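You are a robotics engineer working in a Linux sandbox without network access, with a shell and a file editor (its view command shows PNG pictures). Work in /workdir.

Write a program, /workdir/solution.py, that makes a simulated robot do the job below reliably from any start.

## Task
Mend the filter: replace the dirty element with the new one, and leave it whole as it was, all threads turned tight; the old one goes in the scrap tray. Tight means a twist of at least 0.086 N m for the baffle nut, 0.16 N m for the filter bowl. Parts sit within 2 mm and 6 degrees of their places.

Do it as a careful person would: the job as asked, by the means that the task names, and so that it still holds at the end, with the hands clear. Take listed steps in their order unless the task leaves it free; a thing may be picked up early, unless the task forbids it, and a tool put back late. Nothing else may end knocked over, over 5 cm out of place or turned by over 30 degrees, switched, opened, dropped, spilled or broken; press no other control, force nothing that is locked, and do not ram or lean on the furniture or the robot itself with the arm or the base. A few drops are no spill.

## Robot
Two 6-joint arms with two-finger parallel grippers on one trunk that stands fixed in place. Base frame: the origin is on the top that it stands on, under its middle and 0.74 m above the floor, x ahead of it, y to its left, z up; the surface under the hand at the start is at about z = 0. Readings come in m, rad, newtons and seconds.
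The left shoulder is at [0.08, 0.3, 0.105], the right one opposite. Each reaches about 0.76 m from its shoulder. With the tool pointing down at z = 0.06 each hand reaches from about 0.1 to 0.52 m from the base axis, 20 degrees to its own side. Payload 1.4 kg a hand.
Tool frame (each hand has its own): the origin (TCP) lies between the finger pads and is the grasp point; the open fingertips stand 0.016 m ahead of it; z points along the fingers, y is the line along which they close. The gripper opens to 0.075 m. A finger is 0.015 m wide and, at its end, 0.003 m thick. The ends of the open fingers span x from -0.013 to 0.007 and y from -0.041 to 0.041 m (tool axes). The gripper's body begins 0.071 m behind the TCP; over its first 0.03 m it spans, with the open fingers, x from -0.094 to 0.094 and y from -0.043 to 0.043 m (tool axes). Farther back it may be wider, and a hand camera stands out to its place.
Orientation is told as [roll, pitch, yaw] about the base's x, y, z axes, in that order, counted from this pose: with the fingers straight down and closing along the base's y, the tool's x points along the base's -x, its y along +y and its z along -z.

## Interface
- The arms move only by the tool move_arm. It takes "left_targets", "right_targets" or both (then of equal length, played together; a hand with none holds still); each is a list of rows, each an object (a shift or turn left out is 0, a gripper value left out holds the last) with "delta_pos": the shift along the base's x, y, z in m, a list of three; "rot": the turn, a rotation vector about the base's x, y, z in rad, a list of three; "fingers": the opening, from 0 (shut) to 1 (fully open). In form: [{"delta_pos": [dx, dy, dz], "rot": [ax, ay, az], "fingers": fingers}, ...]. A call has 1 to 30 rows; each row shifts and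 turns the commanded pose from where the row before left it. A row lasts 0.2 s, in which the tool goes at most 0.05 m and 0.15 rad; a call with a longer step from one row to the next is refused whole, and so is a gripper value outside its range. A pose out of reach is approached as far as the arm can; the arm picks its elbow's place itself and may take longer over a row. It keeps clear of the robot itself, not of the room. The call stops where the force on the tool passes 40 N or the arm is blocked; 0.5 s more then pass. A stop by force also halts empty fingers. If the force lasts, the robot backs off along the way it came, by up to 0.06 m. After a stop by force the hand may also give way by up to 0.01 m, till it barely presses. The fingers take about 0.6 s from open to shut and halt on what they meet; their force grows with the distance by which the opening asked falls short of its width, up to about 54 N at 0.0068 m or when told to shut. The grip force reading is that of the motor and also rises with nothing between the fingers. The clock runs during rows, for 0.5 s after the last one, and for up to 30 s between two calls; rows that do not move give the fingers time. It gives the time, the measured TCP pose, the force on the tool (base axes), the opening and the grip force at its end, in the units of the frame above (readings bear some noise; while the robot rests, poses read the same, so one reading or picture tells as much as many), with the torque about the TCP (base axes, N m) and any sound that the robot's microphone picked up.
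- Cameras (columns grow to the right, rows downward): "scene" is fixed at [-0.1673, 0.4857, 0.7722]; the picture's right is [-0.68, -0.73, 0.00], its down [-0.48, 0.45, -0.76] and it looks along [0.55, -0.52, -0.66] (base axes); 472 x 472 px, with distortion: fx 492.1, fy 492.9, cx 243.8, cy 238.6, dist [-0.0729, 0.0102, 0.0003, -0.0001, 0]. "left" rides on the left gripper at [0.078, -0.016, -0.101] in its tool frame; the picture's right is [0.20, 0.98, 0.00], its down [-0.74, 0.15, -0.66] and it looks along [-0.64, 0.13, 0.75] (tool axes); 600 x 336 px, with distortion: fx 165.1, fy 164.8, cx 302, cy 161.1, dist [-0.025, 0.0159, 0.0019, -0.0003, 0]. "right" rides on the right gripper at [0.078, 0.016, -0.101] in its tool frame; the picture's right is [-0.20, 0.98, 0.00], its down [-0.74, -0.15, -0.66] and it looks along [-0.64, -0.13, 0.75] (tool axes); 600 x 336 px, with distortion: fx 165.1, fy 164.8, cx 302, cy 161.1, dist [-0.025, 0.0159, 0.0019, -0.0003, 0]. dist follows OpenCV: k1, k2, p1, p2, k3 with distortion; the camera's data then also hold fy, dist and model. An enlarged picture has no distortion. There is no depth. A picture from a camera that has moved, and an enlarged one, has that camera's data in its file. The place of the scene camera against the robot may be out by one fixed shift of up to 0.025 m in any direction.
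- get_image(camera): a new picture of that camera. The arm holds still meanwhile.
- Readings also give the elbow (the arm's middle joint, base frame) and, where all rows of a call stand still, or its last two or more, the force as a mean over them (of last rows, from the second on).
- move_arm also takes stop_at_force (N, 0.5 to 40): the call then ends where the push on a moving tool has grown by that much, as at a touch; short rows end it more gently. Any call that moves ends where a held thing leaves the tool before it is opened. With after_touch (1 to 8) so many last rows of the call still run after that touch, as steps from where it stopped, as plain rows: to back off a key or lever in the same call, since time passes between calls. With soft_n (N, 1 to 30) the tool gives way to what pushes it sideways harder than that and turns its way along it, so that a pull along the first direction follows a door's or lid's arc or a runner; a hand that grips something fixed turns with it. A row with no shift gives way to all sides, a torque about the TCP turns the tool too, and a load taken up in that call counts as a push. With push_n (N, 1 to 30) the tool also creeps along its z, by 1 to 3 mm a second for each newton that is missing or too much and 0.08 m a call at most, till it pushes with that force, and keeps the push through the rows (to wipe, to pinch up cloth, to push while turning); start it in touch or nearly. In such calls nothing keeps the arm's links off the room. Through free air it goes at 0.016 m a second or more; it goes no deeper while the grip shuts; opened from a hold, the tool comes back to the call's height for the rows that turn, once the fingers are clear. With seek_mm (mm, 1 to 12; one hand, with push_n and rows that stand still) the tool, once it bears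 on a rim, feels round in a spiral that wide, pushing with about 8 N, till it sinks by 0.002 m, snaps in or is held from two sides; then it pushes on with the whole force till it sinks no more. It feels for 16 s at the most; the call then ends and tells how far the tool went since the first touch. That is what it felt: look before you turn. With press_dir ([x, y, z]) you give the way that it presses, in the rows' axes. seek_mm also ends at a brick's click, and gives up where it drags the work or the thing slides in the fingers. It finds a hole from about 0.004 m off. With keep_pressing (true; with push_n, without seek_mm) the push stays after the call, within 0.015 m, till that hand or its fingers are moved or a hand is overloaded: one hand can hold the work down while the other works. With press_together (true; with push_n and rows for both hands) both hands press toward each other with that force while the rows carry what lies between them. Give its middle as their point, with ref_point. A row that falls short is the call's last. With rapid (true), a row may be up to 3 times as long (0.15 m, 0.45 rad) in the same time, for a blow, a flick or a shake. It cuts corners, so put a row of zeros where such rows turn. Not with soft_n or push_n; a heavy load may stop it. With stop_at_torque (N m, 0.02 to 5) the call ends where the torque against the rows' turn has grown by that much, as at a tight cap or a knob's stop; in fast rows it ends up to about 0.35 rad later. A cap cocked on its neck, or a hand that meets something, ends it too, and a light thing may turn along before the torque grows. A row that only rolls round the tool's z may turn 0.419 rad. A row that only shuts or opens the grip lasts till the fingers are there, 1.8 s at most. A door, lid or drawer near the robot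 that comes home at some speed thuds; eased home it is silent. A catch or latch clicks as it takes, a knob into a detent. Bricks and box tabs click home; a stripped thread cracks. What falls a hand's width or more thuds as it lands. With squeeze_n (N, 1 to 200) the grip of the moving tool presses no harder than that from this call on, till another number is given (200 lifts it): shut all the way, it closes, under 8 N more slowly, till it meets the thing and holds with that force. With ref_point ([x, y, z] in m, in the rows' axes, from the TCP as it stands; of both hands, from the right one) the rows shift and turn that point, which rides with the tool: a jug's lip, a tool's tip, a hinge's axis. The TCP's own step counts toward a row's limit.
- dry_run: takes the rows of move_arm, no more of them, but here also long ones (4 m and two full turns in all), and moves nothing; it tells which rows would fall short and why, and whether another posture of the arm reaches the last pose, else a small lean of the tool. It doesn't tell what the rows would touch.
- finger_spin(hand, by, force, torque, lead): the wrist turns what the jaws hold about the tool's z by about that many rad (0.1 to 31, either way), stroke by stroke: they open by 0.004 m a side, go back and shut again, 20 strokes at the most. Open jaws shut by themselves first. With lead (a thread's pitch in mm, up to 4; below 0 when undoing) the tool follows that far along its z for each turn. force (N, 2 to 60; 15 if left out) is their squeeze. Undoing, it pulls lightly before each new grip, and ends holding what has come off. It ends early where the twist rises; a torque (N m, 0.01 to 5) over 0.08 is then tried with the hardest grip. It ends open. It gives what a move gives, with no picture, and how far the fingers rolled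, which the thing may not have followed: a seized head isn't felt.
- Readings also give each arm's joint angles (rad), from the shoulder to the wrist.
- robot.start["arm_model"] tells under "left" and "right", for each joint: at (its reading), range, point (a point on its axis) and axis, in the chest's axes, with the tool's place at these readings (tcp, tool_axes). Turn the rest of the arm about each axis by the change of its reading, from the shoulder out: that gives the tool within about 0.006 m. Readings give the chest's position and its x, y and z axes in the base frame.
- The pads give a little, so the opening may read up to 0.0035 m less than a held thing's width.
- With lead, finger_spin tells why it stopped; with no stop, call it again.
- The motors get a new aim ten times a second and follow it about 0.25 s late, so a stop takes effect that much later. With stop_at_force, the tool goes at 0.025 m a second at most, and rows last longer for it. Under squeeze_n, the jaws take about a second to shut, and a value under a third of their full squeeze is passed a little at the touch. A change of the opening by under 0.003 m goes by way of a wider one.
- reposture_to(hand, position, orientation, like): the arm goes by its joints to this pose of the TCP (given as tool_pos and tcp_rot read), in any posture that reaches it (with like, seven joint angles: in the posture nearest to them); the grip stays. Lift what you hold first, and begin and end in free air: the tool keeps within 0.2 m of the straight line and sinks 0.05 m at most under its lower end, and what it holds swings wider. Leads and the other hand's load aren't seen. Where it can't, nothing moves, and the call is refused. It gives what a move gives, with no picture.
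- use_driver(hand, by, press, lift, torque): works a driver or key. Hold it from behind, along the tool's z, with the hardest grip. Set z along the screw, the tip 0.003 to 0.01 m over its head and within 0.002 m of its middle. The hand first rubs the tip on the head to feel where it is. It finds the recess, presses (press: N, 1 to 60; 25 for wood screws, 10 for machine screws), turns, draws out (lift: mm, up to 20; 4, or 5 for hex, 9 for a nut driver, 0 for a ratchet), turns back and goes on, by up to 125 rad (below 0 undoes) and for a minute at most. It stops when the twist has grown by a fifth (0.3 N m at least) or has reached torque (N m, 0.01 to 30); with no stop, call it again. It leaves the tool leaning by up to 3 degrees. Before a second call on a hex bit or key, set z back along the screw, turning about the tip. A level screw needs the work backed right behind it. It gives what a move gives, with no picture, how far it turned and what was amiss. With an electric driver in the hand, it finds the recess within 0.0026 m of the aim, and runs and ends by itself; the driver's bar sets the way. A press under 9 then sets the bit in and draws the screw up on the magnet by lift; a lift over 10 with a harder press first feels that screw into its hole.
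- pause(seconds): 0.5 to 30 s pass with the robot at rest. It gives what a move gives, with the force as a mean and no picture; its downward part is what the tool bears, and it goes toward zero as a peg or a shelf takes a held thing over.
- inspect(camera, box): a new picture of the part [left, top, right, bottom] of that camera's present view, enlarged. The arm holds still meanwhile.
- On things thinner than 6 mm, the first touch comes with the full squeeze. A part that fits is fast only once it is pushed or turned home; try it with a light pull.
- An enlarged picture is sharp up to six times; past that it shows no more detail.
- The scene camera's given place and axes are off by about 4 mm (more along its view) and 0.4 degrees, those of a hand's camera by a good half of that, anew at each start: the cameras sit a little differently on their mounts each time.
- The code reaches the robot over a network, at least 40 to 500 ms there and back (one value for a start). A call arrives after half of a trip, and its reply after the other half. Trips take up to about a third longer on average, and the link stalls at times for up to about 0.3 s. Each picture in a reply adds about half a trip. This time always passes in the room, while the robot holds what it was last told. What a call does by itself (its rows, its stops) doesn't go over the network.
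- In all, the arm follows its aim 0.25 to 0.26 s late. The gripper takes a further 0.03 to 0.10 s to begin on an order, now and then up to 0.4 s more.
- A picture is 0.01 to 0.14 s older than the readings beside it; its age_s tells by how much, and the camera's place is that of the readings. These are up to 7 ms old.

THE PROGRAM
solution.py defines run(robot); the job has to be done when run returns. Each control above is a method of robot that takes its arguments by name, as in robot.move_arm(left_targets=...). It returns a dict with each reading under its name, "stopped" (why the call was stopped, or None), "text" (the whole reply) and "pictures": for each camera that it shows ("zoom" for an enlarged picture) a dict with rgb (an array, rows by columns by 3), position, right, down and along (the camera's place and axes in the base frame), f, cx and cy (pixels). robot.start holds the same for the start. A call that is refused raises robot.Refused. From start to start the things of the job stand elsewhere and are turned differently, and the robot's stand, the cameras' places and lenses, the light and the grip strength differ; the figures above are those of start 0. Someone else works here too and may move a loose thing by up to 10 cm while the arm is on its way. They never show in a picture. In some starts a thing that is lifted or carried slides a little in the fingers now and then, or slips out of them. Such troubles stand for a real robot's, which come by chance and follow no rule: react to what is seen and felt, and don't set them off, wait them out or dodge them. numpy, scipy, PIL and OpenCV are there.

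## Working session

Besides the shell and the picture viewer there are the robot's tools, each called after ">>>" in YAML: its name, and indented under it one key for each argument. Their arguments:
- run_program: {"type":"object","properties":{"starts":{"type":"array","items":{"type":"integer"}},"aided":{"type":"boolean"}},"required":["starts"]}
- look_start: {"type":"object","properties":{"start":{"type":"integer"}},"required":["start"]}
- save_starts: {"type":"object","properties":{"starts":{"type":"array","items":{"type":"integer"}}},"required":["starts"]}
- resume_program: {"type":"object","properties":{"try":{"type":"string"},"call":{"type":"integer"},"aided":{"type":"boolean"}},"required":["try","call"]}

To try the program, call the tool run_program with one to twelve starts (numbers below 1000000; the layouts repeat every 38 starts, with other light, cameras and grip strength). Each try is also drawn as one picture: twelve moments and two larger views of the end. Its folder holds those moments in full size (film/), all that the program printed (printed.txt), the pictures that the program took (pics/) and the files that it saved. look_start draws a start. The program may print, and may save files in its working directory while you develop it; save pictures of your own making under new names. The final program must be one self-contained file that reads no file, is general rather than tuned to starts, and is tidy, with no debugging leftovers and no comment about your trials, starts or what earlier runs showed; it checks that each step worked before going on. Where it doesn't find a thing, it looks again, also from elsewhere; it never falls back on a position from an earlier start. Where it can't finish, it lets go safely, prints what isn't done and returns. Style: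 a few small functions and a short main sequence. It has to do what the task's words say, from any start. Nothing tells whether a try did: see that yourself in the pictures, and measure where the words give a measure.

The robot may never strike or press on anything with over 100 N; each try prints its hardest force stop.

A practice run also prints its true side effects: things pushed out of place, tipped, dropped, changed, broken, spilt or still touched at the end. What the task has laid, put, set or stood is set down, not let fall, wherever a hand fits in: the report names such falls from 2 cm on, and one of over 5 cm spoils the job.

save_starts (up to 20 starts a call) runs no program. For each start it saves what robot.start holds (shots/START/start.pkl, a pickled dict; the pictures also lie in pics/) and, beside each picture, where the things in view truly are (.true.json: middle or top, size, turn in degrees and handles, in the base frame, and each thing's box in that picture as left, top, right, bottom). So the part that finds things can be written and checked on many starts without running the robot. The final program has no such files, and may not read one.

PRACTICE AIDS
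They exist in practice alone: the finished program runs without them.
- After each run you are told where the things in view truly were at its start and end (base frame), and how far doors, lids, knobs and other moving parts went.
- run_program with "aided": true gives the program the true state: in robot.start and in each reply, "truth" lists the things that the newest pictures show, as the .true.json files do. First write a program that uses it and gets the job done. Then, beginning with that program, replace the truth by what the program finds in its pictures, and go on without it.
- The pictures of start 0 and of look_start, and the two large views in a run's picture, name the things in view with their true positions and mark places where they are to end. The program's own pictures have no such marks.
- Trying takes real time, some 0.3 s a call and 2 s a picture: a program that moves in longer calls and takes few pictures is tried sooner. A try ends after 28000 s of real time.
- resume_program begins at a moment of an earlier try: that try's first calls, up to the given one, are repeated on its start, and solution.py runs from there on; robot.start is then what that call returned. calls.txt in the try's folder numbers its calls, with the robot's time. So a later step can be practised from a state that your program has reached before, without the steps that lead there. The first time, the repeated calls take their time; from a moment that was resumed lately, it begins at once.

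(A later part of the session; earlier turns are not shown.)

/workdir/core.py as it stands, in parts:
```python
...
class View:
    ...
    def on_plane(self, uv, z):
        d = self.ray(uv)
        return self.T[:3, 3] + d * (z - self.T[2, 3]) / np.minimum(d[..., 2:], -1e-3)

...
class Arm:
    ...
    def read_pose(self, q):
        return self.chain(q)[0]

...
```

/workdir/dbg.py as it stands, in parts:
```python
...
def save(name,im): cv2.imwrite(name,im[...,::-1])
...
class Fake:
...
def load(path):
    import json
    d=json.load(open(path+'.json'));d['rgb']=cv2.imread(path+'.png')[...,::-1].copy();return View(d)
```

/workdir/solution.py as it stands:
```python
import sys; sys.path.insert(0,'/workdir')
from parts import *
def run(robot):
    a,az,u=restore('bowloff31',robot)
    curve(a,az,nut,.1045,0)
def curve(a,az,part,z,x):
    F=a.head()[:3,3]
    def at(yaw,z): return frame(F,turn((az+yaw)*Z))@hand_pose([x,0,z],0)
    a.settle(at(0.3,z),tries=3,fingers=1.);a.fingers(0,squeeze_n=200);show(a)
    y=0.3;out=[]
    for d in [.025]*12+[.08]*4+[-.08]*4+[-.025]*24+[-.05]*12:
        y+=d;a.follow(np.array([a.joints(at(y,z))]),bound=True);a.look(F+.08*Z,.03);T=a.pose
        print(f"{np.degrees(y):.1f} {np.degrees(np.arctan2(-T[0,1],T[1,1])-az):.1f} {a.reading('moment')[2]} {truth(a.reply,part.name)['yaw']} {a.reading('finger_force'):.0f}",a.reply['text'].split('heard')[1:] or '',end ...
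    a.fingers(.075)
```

View /workdir/pics/s.png

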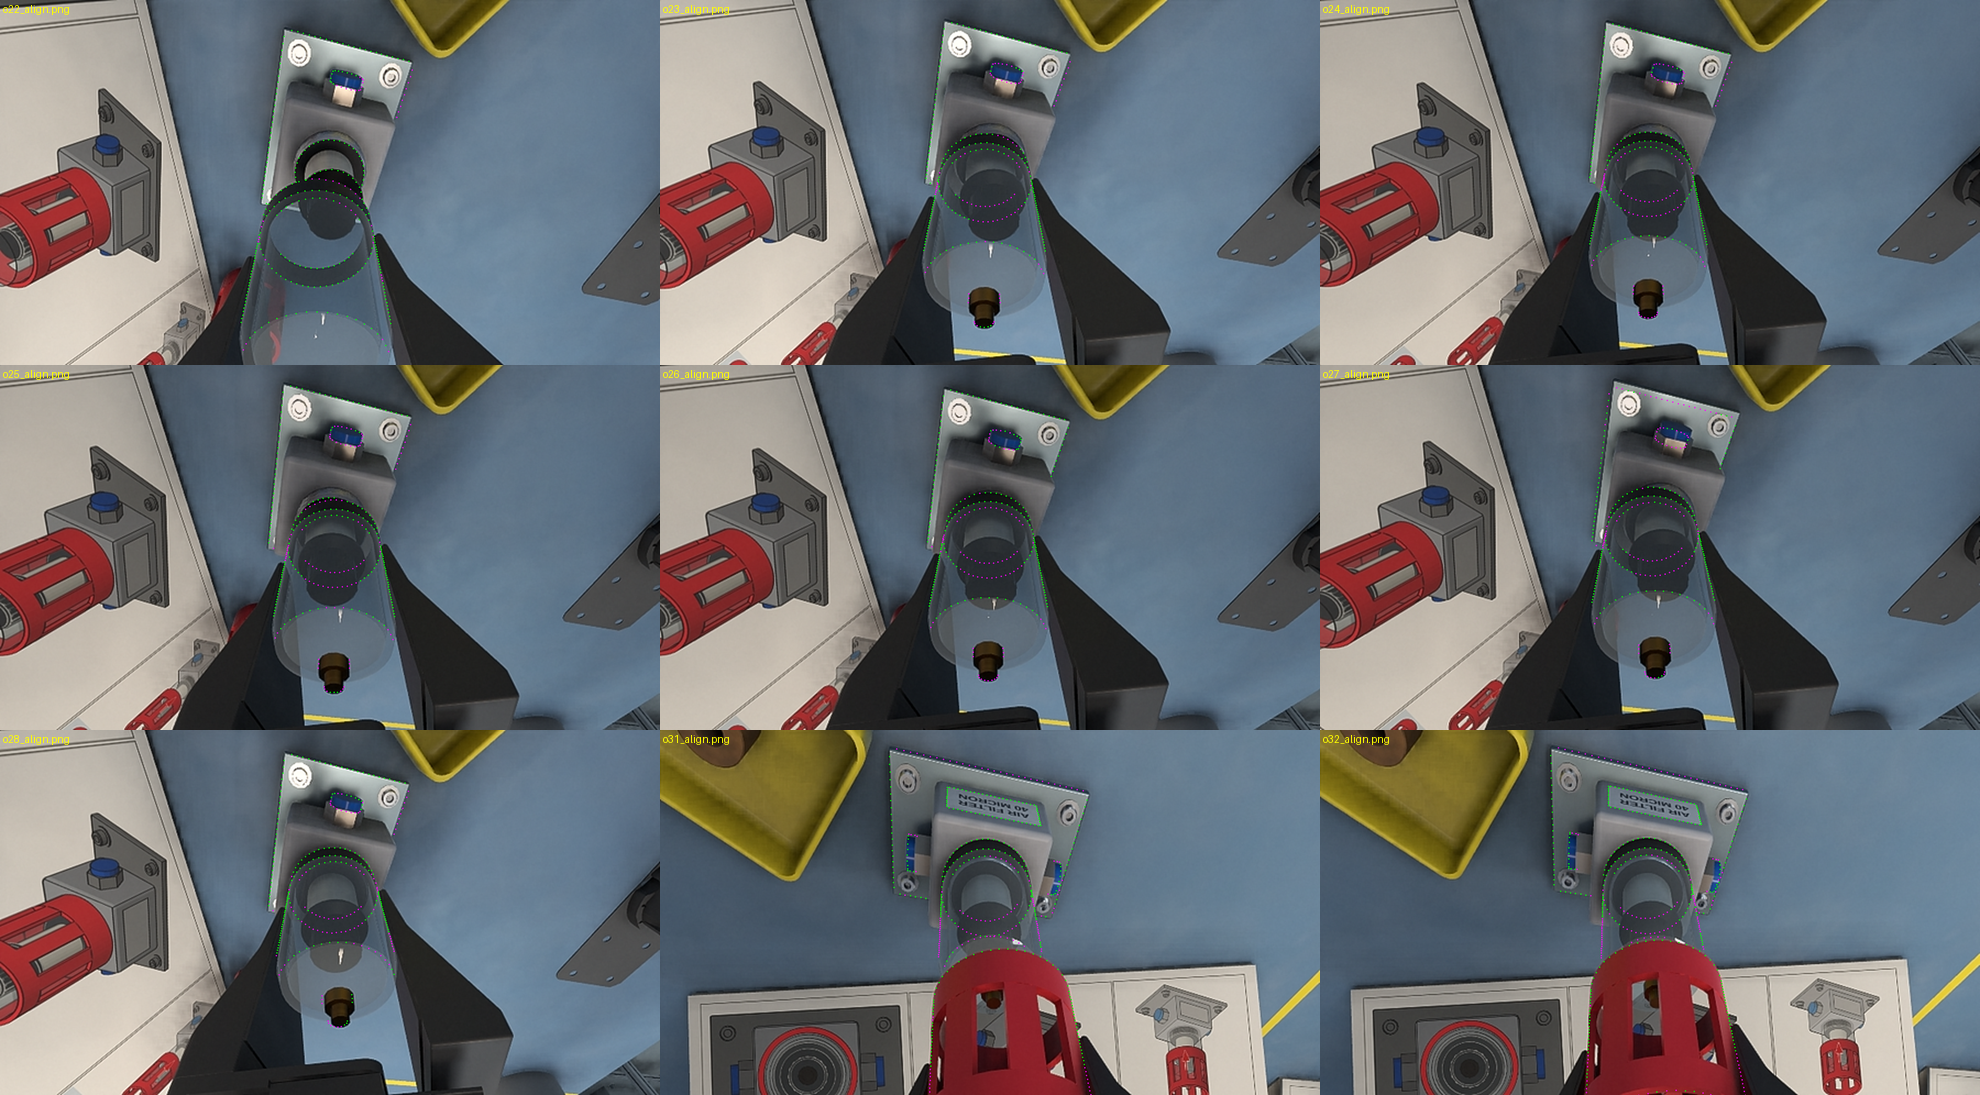

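>>> resume_program:
  try: "011_start31"
  call: 69
  aided: true

```text
start 31: the program ran to its end; ended at 238 s after 116 calls; force stops 0; side effects: none; picture: runs/017_start31/film.png
truly, at the start (base frame, m): new element middle [0.244, -0.233, 0.014], turned -7.0 degrees; baffle nut middle [0.318, -0.275, 0.091], turned -90.0 degrees; filter bowl middle [0.318, -0.275, 0.086], turned -90.0 degrees; bowl guard middle [0.318, -0.275, 0.074], turned -90.0 degrees; dirty element middle [0.318, -0.275, 0.068], turned -90.0 degrees; scrap tray top [0.282, -0.392, 0.004], turned 56.0 degrees; air filter leaflet middle [0.502, -0.246, 0.133], turned -78.0 degrees; buzzer middle [0.368, 0.16, 0.014], turned 90.0 degrees; signal tower leaflet middle [0.587, 0.285, 0.133], turned -90.0 degrees; red lens middle [0.248, 0.18, 0.029], turned 90.0 degrees; scrap tray middle [0.282, -0.392, 0.015], turned -124.0 degrees; green lens middle [0.278, 0.095, 0.029], turned 90.0 degrees
truly, at the end (base frame, m): new element middle [0.244, -0.233, 0.014], turned -7.0 degrees; baffle nut middle [0.318, -0.275, 0.091], turned -115.0 degrees; filter bowl middle [0.251, -0.122, 0.042], turned -139.0 degrees; bowl guard middle [0.349, -0.144, 0.03], turned -90.0 degrees; dirty element middle [0.318, -0.275, 0.068], turned -90.0 degrees; scrap tray top [0.282, -0.392, 0.004], turned 56.0 degrees; scrap tray middle [0.282, -0.392, 0.015], turned -124.0 degrees; buzzer middle [0.368, 0.16, 0.014], turned 90.0 degrees; air filter leaflet middle [0.502, -0.246, 0.133], turned -78.0 degrees; signal tower leaflet middle [0.587, 0.285, 0.133], turned -90.0 degrees; red lens middle [0.248, 0.18, 0.029], turned 90.0 degrees; green lens middle [0.278, 0.095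, 0.029], turned 90.0 degrees
 t 142.4 p [ -0.3   0.7 103.2] z [-0.3  0.1] yaw 23.0 F [2.3, 1.2, 3.4] M [0.05, 0.11, -0.08] gap 0.0186 50.8 
18.6 17.9 -0.11 -90.0 51  | 20.1 19.1 -0.11 -88.0 52  | 21.5 20.8 -0.13 -87.0 51  | 22.9 22.2 -0.09 -85.0 51  | 24.4 24.1 -0.05 -83.0 51  | 25.8 25.2 -0.02 -82.0 51  | 27.2 26.5 -0.08 -81.0 51  | 28.6 27.9 -0.1 -80.0 51  | 30.1 29.1 -0.09 -78.0 50  | 31.5 30.7 -0.09 -77.0 52  | 32.9 32.4 -0.08 -75.0 51  | 34.4 33.6 -0.06 -74.0 51  | 39.0 38.5 -0.05 -69.0 51  | 43.5 43.2 -0.07 -64.0 51  | 48.1 47.7 -0.11 -60.0 51  | 52.7 51.9 -0.1 -56.0 51  | 48.1 48.1 0.08 -59.0 51  | 43.5 43.5 0.03 -63.0 52  | 39.0 39.1 0.1 -68.0 51  | 34.4 34.4 0.03 -72.0 50  | 32.9 33.1 0.08 -74.0 51  | 31.5 31.4 0.07 -75.0 51  | 30.1 30.2 0.09 -77.0 51  | 28.6 28.6 0.08 -78.0 51  | 27.2 27.4 0.12 -79.0 51  | 25.8 25.8 0.06 -81.0 51  | 24.4 24.4 0.15 -82.0 51  | 22.9 23.4 0.09 -83.0 51  | 21.5 21.8 0.1 -85.0 51  | 20.1 20.3 0.08 -86.0 51  | 18.6 19.1 0.13 -88.0 51  | 17.2 17.6 0.11 -89.0 51  | 15.8 16.3 0.12 -90.0 51  | 14.3 15.1 0.16 -91.0 51  | 12.9 13.7 0.16 -93.0 51  | 11.5 12.3 0.2 -94.0 50  | 10.0 10.9 0.17 -95.0 51  | 8.6 9.5 0.21 -97.0 51  | 7.2 8.2 0.19 -98.0 51  | 5.7 7.0 0.2 -99.0 51  | 4.3 5.7 0.26 -100.0 51  | 2.9 4.3 0.31 -102.0 51  | 1.4 2.9 0.25 -103.0 51  | -0.0 1.7 0.3 -104.0 51  | -2.9 -0.7 0.35 -106.0 51  | -5.7 -3.2 0.35 -108.0 51  | -8.6 -5.8 0.5 -110.0 51  | -11.5 -8.5 0.46 -111.0 51  | -14.3 -11.2 0.48 -112.0 51  | -17.2 -13.9 0.55 -113.0 51  | -20.1 -17.1 0.54 -113.0 51  | -22.9 -19.6 0.5 -114.0 51  | -25.8 -22.7 0.48 -114.0 52  | -28.6 -25.1 0.48 -114.0 51  | -31.5 -27.7 0.52 -115.0 51  | -34.4 -31.1 0.41 -115.0 51  |
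```

```bash
cd /workdir && sed -i "s/restore('bowloff31'/restore('bowl31'/; s/curve(a,az,nut,.1045,0)/curve(a,az,bowl,.078,-.002)/; s/\[.025\]\*12+\[.08\]\*4+\[-.08\]\*4+\[-.025\]\*24+\[-.05\]\*12/[.025]*10+[.08]*4+[-.08]*4+[-.025]*18+[-.04]*12/" solution.py
```

```text
(no output)
```

>>> resume_program:
  try: "009_start31"
  call: 33
  aided: true

```text
start 31: the program ran to its end; ended at 137 s after 100 calls; force stops 0; side effects: none; picture: runs/018_start31/film.png
truly, at the start (base frame, m): new element middle [0.244, -0.233, 0.014], turned -7.0 degrees; baffle nut middle [0.318, -0.275, 0.091], turned -90.0 degrees; filter bowl middle [0.318, -0.275, 0.086], turned -90.0 degrees; bowl guard middle [0.318, -0.275, 0.074], turned -90.0 degrees; dirty element middle [0.318, -0.275, 0.068], turned -90.0 degrees; scrap tray top [0.282, -0.392, 0.004], turned 56.0 degrees; air filter leaflet middle [0.502, -0.246, 0.133], turned -78.0 degrees; buzzer middle [0.368, 0.16, 0.014], turned 90.0 degrees; signal tower leaflet middle [0.587, 0.285, 0.133], turned -90.0 degrees; red lens middle [0.248, 0.18, 0.029], turned 90.0 degrees; scrap tray middle [0.282, -0.392, 0.015], turned -124.0 degrees; green lens middle [0.278, 0.095, 0.029], turned 90.0 degrees
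truly, at the end (base frame, m): new element middle [0.244, -0.233, 0.014], turned -7.0 degrees; baffle nut middle [0.318, -0.275, 0.091], turned -90.0 degrees; filter bowl middle [0.318, -0.275, 0.086], turned -90.0 degrees; bowl guard middle [0.349, -0.144, 0.03], turned -90.0 degrees; dirty element middle [0.318, -0.275, 0.068], turned -90.0 degrees; scrap tray top [0.282, -0.392, 0.004], turned 56.0 degrees; scrap tray middle [0.282, -0.392, 0.015], turned -124.0 degrees; buzzer middle [0.368, 0.16, 0.014], turned 90.0 degrees; air filter leaflet middle [0.502, -0.246, 0.133], turned -78.0 degrees; signal tower leaflet middle [0.587, 0.285, 0.133], turned -90.0 degrees; red lens middle [0.248, 0.18, 0.029], turned 90.0 degrees; green lens middle [0.278, 0.095, 0.029], turned 90.0 degrees
 t 55.3 p [-2.   0.  77.8] z [-0.2  0.2] yaw 23.0 F [-0.1, 0.5, 1.4] M [0.06, -0.02, -0.04] gap 0.0428 50.9 
18.6 17.5 -0.2 -90.0 51  | 20.1 18.0 -0.3 -90.0 51  | 21.5 19.0 -0.39 -89.0 51  | 22.9 20.3 -0.37 -87.0 50  | 24.4 21.7 -0.36 -86.0 51  | 25.8 23.3 -0.33 -85.0 51  | 27.2 24.9 -0.33 -83.0 51  | 28.6 26.3 -0.33 -82.0 50  | 30.1 28.3 -0.33 -80.0 50  | 31.5 29.3 -0.25 -79.0 51  | 36.1 34.4 -0.23 -74.0 51  | 40.7 39.3 -0.17 -69.0 51  | 45.3 44.4 -0.12 -64.0 51  | 49.8 49.4 -0.1 -59.0 51  | 45.3 45.3 0.14 -62.0 51  | 40.7 41.0 0.17 -67.0 51  | 36.1 37.0 0.2 -71.0 51  | 31.5 32.3 0.27 -76.0 52  | 30.1 31.3 0.26 -76.0 50  | 28.6 29.8 0.24 -78.0 50  | 27.2 28.4 0.3 -79.0 51  | 25.8 27.3 0.31 -80.0 51  | 24.4 25.8 0.3 -82.0 51  | 22.9 24.6 0.36 -83.0 51  | 21.5 23.5 0.38 -84.0 50  | 20.1 21.9 0.39 -86.0 51  | 18.6 20.5 0.33 -87.0 51  | 17.2 18.9 0.37 -89.0 51  | 15.8 17.4 0.44 -90.0 51  | 14.3 17.3 0.6 -90.0 51  | 12.9 17.2 0.74 -90.0 51  | 11.5 17.1 0.94 -90.0 51  | 10.0 16.9 1.07 -90.0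 51  | 8.6 15.0 1.05 -90.0 51  | 7.2 13.1 0.94 -90.0 51  | 5.7 12.0 0.93 -90.0 51  | 3.4 9.3 0.96 -90.0 50  | 1.1 7.5 1.09 -90.0 50  | -1.1 6.3 1.19 -90.0 50  | -3.4 4.7 1.21 -90.0 50  | -5.7 1.7 1.14 -90.0 50  | -8.0 -1.3 1.15 -90.0 50  | -10.3 -3.1 1.17 -90.0 51  | -12.6 -5.4 1.17 -90.0 50  | -14.9 -8.0 1.03 -90.0 51  | -17.2 -11.1 0.98 -90.0 50  | -19.5 -13.4 1.03 -90.0 51  | -21.8 -15.1 1.02 -90.0 50  |
```

```bash
cd /workdir && cat > /tmp/t.py <<'EOF'
import sys; sys.path.insert(0,'/workdir')
from dbg import *
import json
def tones(view):
    r,g,b=np.moveaxis(view.log,-1,0)
    return np.dstack([(r+g+b)/3,r-g,(r+g)/2-b])
rows=[];ims=[]
for s in range(0,38):
    st=pickle.load(open(f'/workdir/shots/{s}/start.pkl','rb'))
    for side in ('left','right'):
        v=View(st['pictures'][side]);t=tones(v)
        uv=np.stack(np.meshgrid(np.arange(600),np.arange(336)),-1);P=v.on_plane(uv,0)
        near=(np.linalg.norm(P[...,:2]-v.T[:2,3],axis=-1)<.2)&(uv[...,1]<140)
        tab=np.median(t[near],0);d=t-tab
        sel=d[near&(np.abs(d[...,1:]).max(-1)<.2)]
        rows.append((s,side,tab,np.percentile(sel,[2,98],axis=0)))
        if side==('left' if s in(0,7) else 'right') and s%4==3 or s==0 and side=='left':
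            m=np.zeros_like(v.rgb)
            table=(np.hypot(d[...,1],d[...,2])<.16)&(abs(d[...,0])<.55)
            m[table]=(40,60,120)
            m[(d[...,1]>.55)]=(255,0,0)
            m[(d[...,2]>.75)&(d[...,1]<.5)]=(255,255,0)
            m[(d[...,0]<-.55)&(d[...,1]<.35)&(d[...,2]<.55)]=(0,120,0)
            m[(d[...,0]>-.3)&(d[...,2]>.17)&(d[...,2]<.6)&(d[...,1]<.35)]=(255,255,255)
            ims.append(np.vstack([v.rgb,m]))
T=np.array([r[2] for r in rows]);print(T.min(0),T.max(0),np.median(T,0));Q=np.array([r[3] for r in rows]);print(np.median(Q,0),Q[:,0].min(0),Q[:,1].max(0))
save('/workdir/pics/s.png',cv2.resize(np.vstack([np.hstack(ims[:4]),np.hstack(ims[4:8])]),None,fx=.83,fy=.83,interpolation=cv2.INTER_AREA))
EOF
python /tmp/t.py
```

```text
[ 4.7353597  -0.24925423 -0.33053923] [ 5.245523   -0.07911277 -0.10030079] [ 4.9750905  -0.19040608 -0.250345  ]
[[-0.4181614  -0.03181831 -0.03378065]
 [ 0.12087948  0.13331437  0.17059459]] [-1.19065661 -0.09920072 -0.11547245] [0.44511244 0.16903405 0.19114421]
```

View /workdir/pics/s.png

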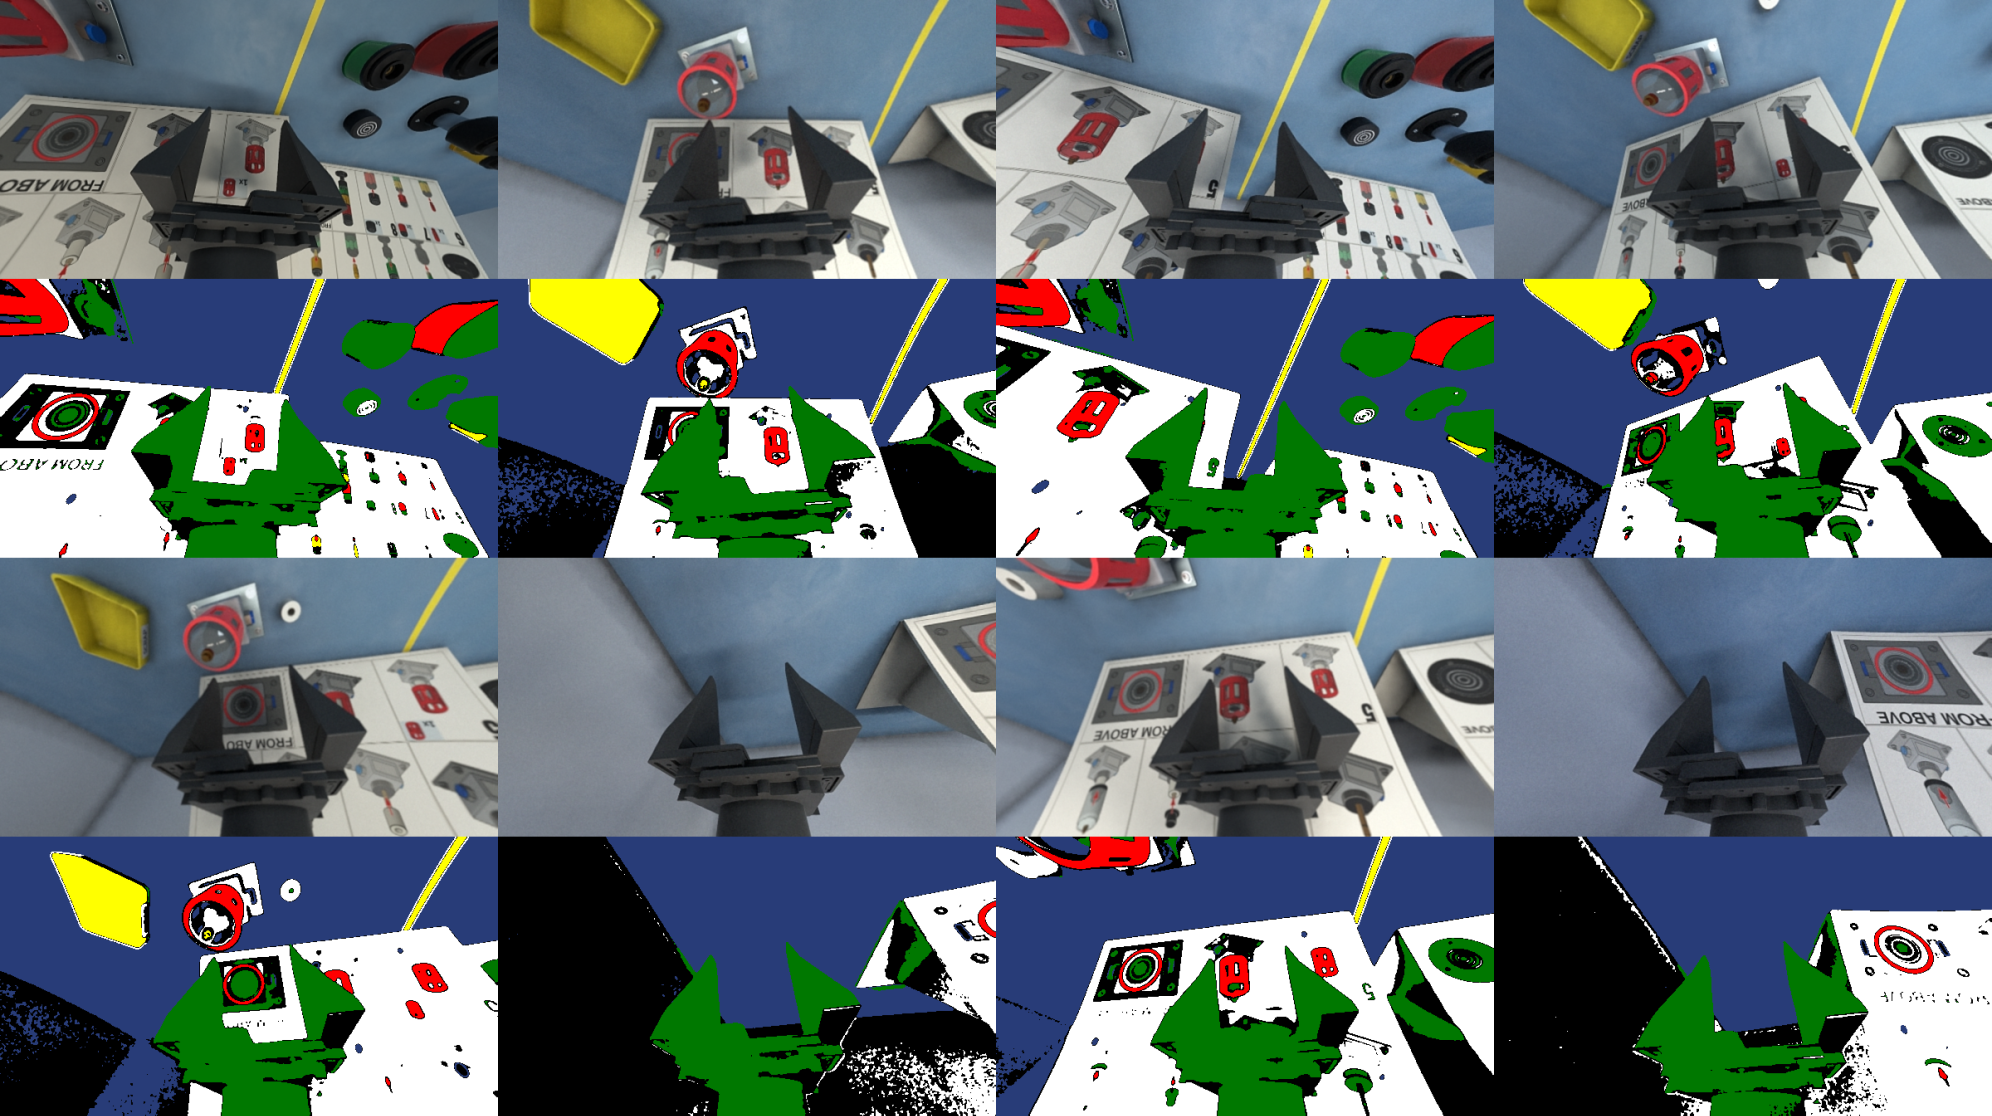

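```bash
cd /workdir && cat > /tmp/t.py <<'EOF'
import sys; sys.path.insert(0,'/workdir')
from dbg import *
import json,glob
for s in range(38):
    st=pickle.load(open(f'/workdir/shots/{s}/start.pkl','rb'));th={}
    for f in glob.glob(f'/workdir/shots/{s}/pics/*.true.json'):
        d=json.load(open(f))
        for t in (d if isinstance(d,list) else d['things']):
            if 'centre' in t: th[t['name']]=t['centre'][:2]
    print(s,*[f"{k[:3]}{th.get(k)}".replace(' ','') for k in ('filter bowl','new element','scrap tray')],end=' | ' if s%2==0 else '\n')
a=Arm(Fake(st),'right');l=Arm(Fake(st),'left')
print(a.axes.round(2),l.axes.round(2),a.points.round(3))
for q in ([0,0,1.6,1.4,1.57,0],[0,-.2,1.7,1.4,1.57,0],[0,-.2,1.7,1.4,1.57,1.5],[0,-.25,1.75,1.45,1.57,1.5]):
    T=a.read_pose(np.array(q));print(q,T[:3,3].round(3),T[:3,2].round(2),(T@a.mount)[:3,3].round(3))
EOF
python /tmp/t.py
```

```text
0 fil[0.368,0.075] new[0.228,0.089] scr[0.338,-0.125] | 1 fil[0.368,0.075] new[0.33,0.156] scr[0.245,-0.067]
2 fil[0.318,-0.075] new[0.346,0.052] scr[0.17,-0.024] | 3 fil[0.368,-0.325] new[0.253,-0.21] scr[0.293,-0.433]
4 fil[0.368,-0.125] new[0.308,0.078] scr[0.24,-0.116] | 5 fil[0.368,-0.225] new[0.279,-0.135] scr[0.215,-0.22]
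6 fil[0.368,0.075] new[0.099,0.078] scr[0.381,-0.04] | 7 fil[0.368,0.075] new[0.226,0.036] scr[0.315,-0.114]
8 fil[0.368,0.075] new[0.205,0.013] scr[0.306,-0.118] | 9 fil[0.268,-0.275] new[0.241,-0.107] scr[0.197,-0.442]
10 fil[0.318,0.025] new[0.152,0.038] scr[0.267,-0.088] | 11 fil[0.268,-0.375] new[0.209,-0.253] scr[0.186,-0.456]
12 fil[0.268,-0.375] new[0.138,-0.249] scr[0.119,-0.486] | 13 fil[0.318,0.025] new[0.152,0.061] scr[0.223,-0.107]
14 fil[0.268,0.075] new[0.193,0.085] scr[0.196,-0.049] | 15 fil[0.268,-0.325] new[0.274,-0.237] scr[0.237,-0.492]
16 fil[0.318,-0.325] new[0.269,-0.206] scr[0.328,-0.431] | 17 fil[0.268,0.075] new[0.374,0.102] scr[0.26,-0.061]
18 fil[0.268,0.075] new[0.176,0.067] scr[0.176,-0.055] | 19 fil[0.368,0.075] new[0.367,0.162] scr[0.25,-0.09]
20 fil[0.218,-0.325] new[0.213,-0.182] scr[0.171,-0.496] | 21 fil[0.268,-0.275] new[0.308,-0.168] scr[0.351,-0.457]
22 fil[0.368,0.075] new[0.149,0.055] scr[0.301,-0.101] | 23 fil[0.268,-0.325] new[0.276,-0.464] scr[0.162,-0.455]
24 fil[0.268,0.075] new[0.177,0.071] scr[0.279,-0.088] | 25 fil[0.318,0.025] new[0.293,-0.061] scr[0.206,0.059]
26 fil[0.318,-0.075] new[0.335,0.067] scr[0.181,-0.079] | 27 fil[0.368,0.075] new[0.234,0.037] scr[0.267,-0.071]
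28 fil[0.318,0.025] new[0.237,0.139] scr[0.253,-0.1] | 29 fil[0.218,-0.325] new[0.126,-0.127] scr[0.303,-0.34]
30 fil[0.318,-0.075] new[0.32,0.054] scr[0.195,-0.073] | 31 fil[0.318,-0.275] new[0.244,-0.233] scr[0.282,-0.392]
32 fil[0.368,-0.325] new[0.353,-0.418] scr[0.321,-0.177] | 33 fil[0.318,-0.375] new[0.296,-0.251] scr[0.204,-0.51]
34 fil[0.268,-0.375] new[0.249,-0.204] scr[0.137,-0.474] | 35 fil[0.318,0.025] new[0.26,0.121] scr[0.229,-0.078]
36 fil[0.268,-0.275] new[0.31,-0.176] scr[0.192,-0.44] | 37 fil[0.368,0.075] new[0.377,-0.071] scr[0.285,-0.094]
[[ 0.    0.    1.  ]
 [-0.01  1.    0.  ]
 [-0.01  1.    0.  ]
 [-0.01  1.    0.  ]
 [-1.   -0.01  0.  ]
 [-0.    0.01 -1.  ]] [[ 0.    0.   -1.  ]
 [ 0.01  1.    0.  ]
 [ 0.01  1.    0.  ]
 [ 0.01  1.    0.  ]
 [ 1.   -0.01 -0.01]
 [ 0.01  0.01  1.  ]] [[ 0.06  -0.3    0.064]
 [ 0.08  -0.3    0.105]
 [ 0.191 -0.299  0.344]
 [ 0.443 -0.297  0.367]
 [ 0.482 -0.297  0.293]
 [ 0.442 -0.297  0.258]]
[0, 0, 1.6, 1.4, 1.57, 0] [ 0.317 -0.3    0.178] [ 0.14  0.   -0.99] [ 0.225 -0.284  0.267]
[0, -0.2, 1.7, 1.4, 1.57, 0] [ 0.282 -0.3    0.197] [ 0.24  0.   -0.97] [ 0.182 -0.284  0.276]
[0, -0.2, 1.7, 1.4, 1.57, 1.5] [ 0.322 -0.256  0.207] [ 0.24  0.   -0.97] [ 0.309 -0.177  0.308]
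[0, -0.25, 1.75, 1.45, 1.57, 1.5] [ 0.297 -0.256  0.201] [ 0.19  0.   -0.98] [ 0.289 -0.177  0.303]
```

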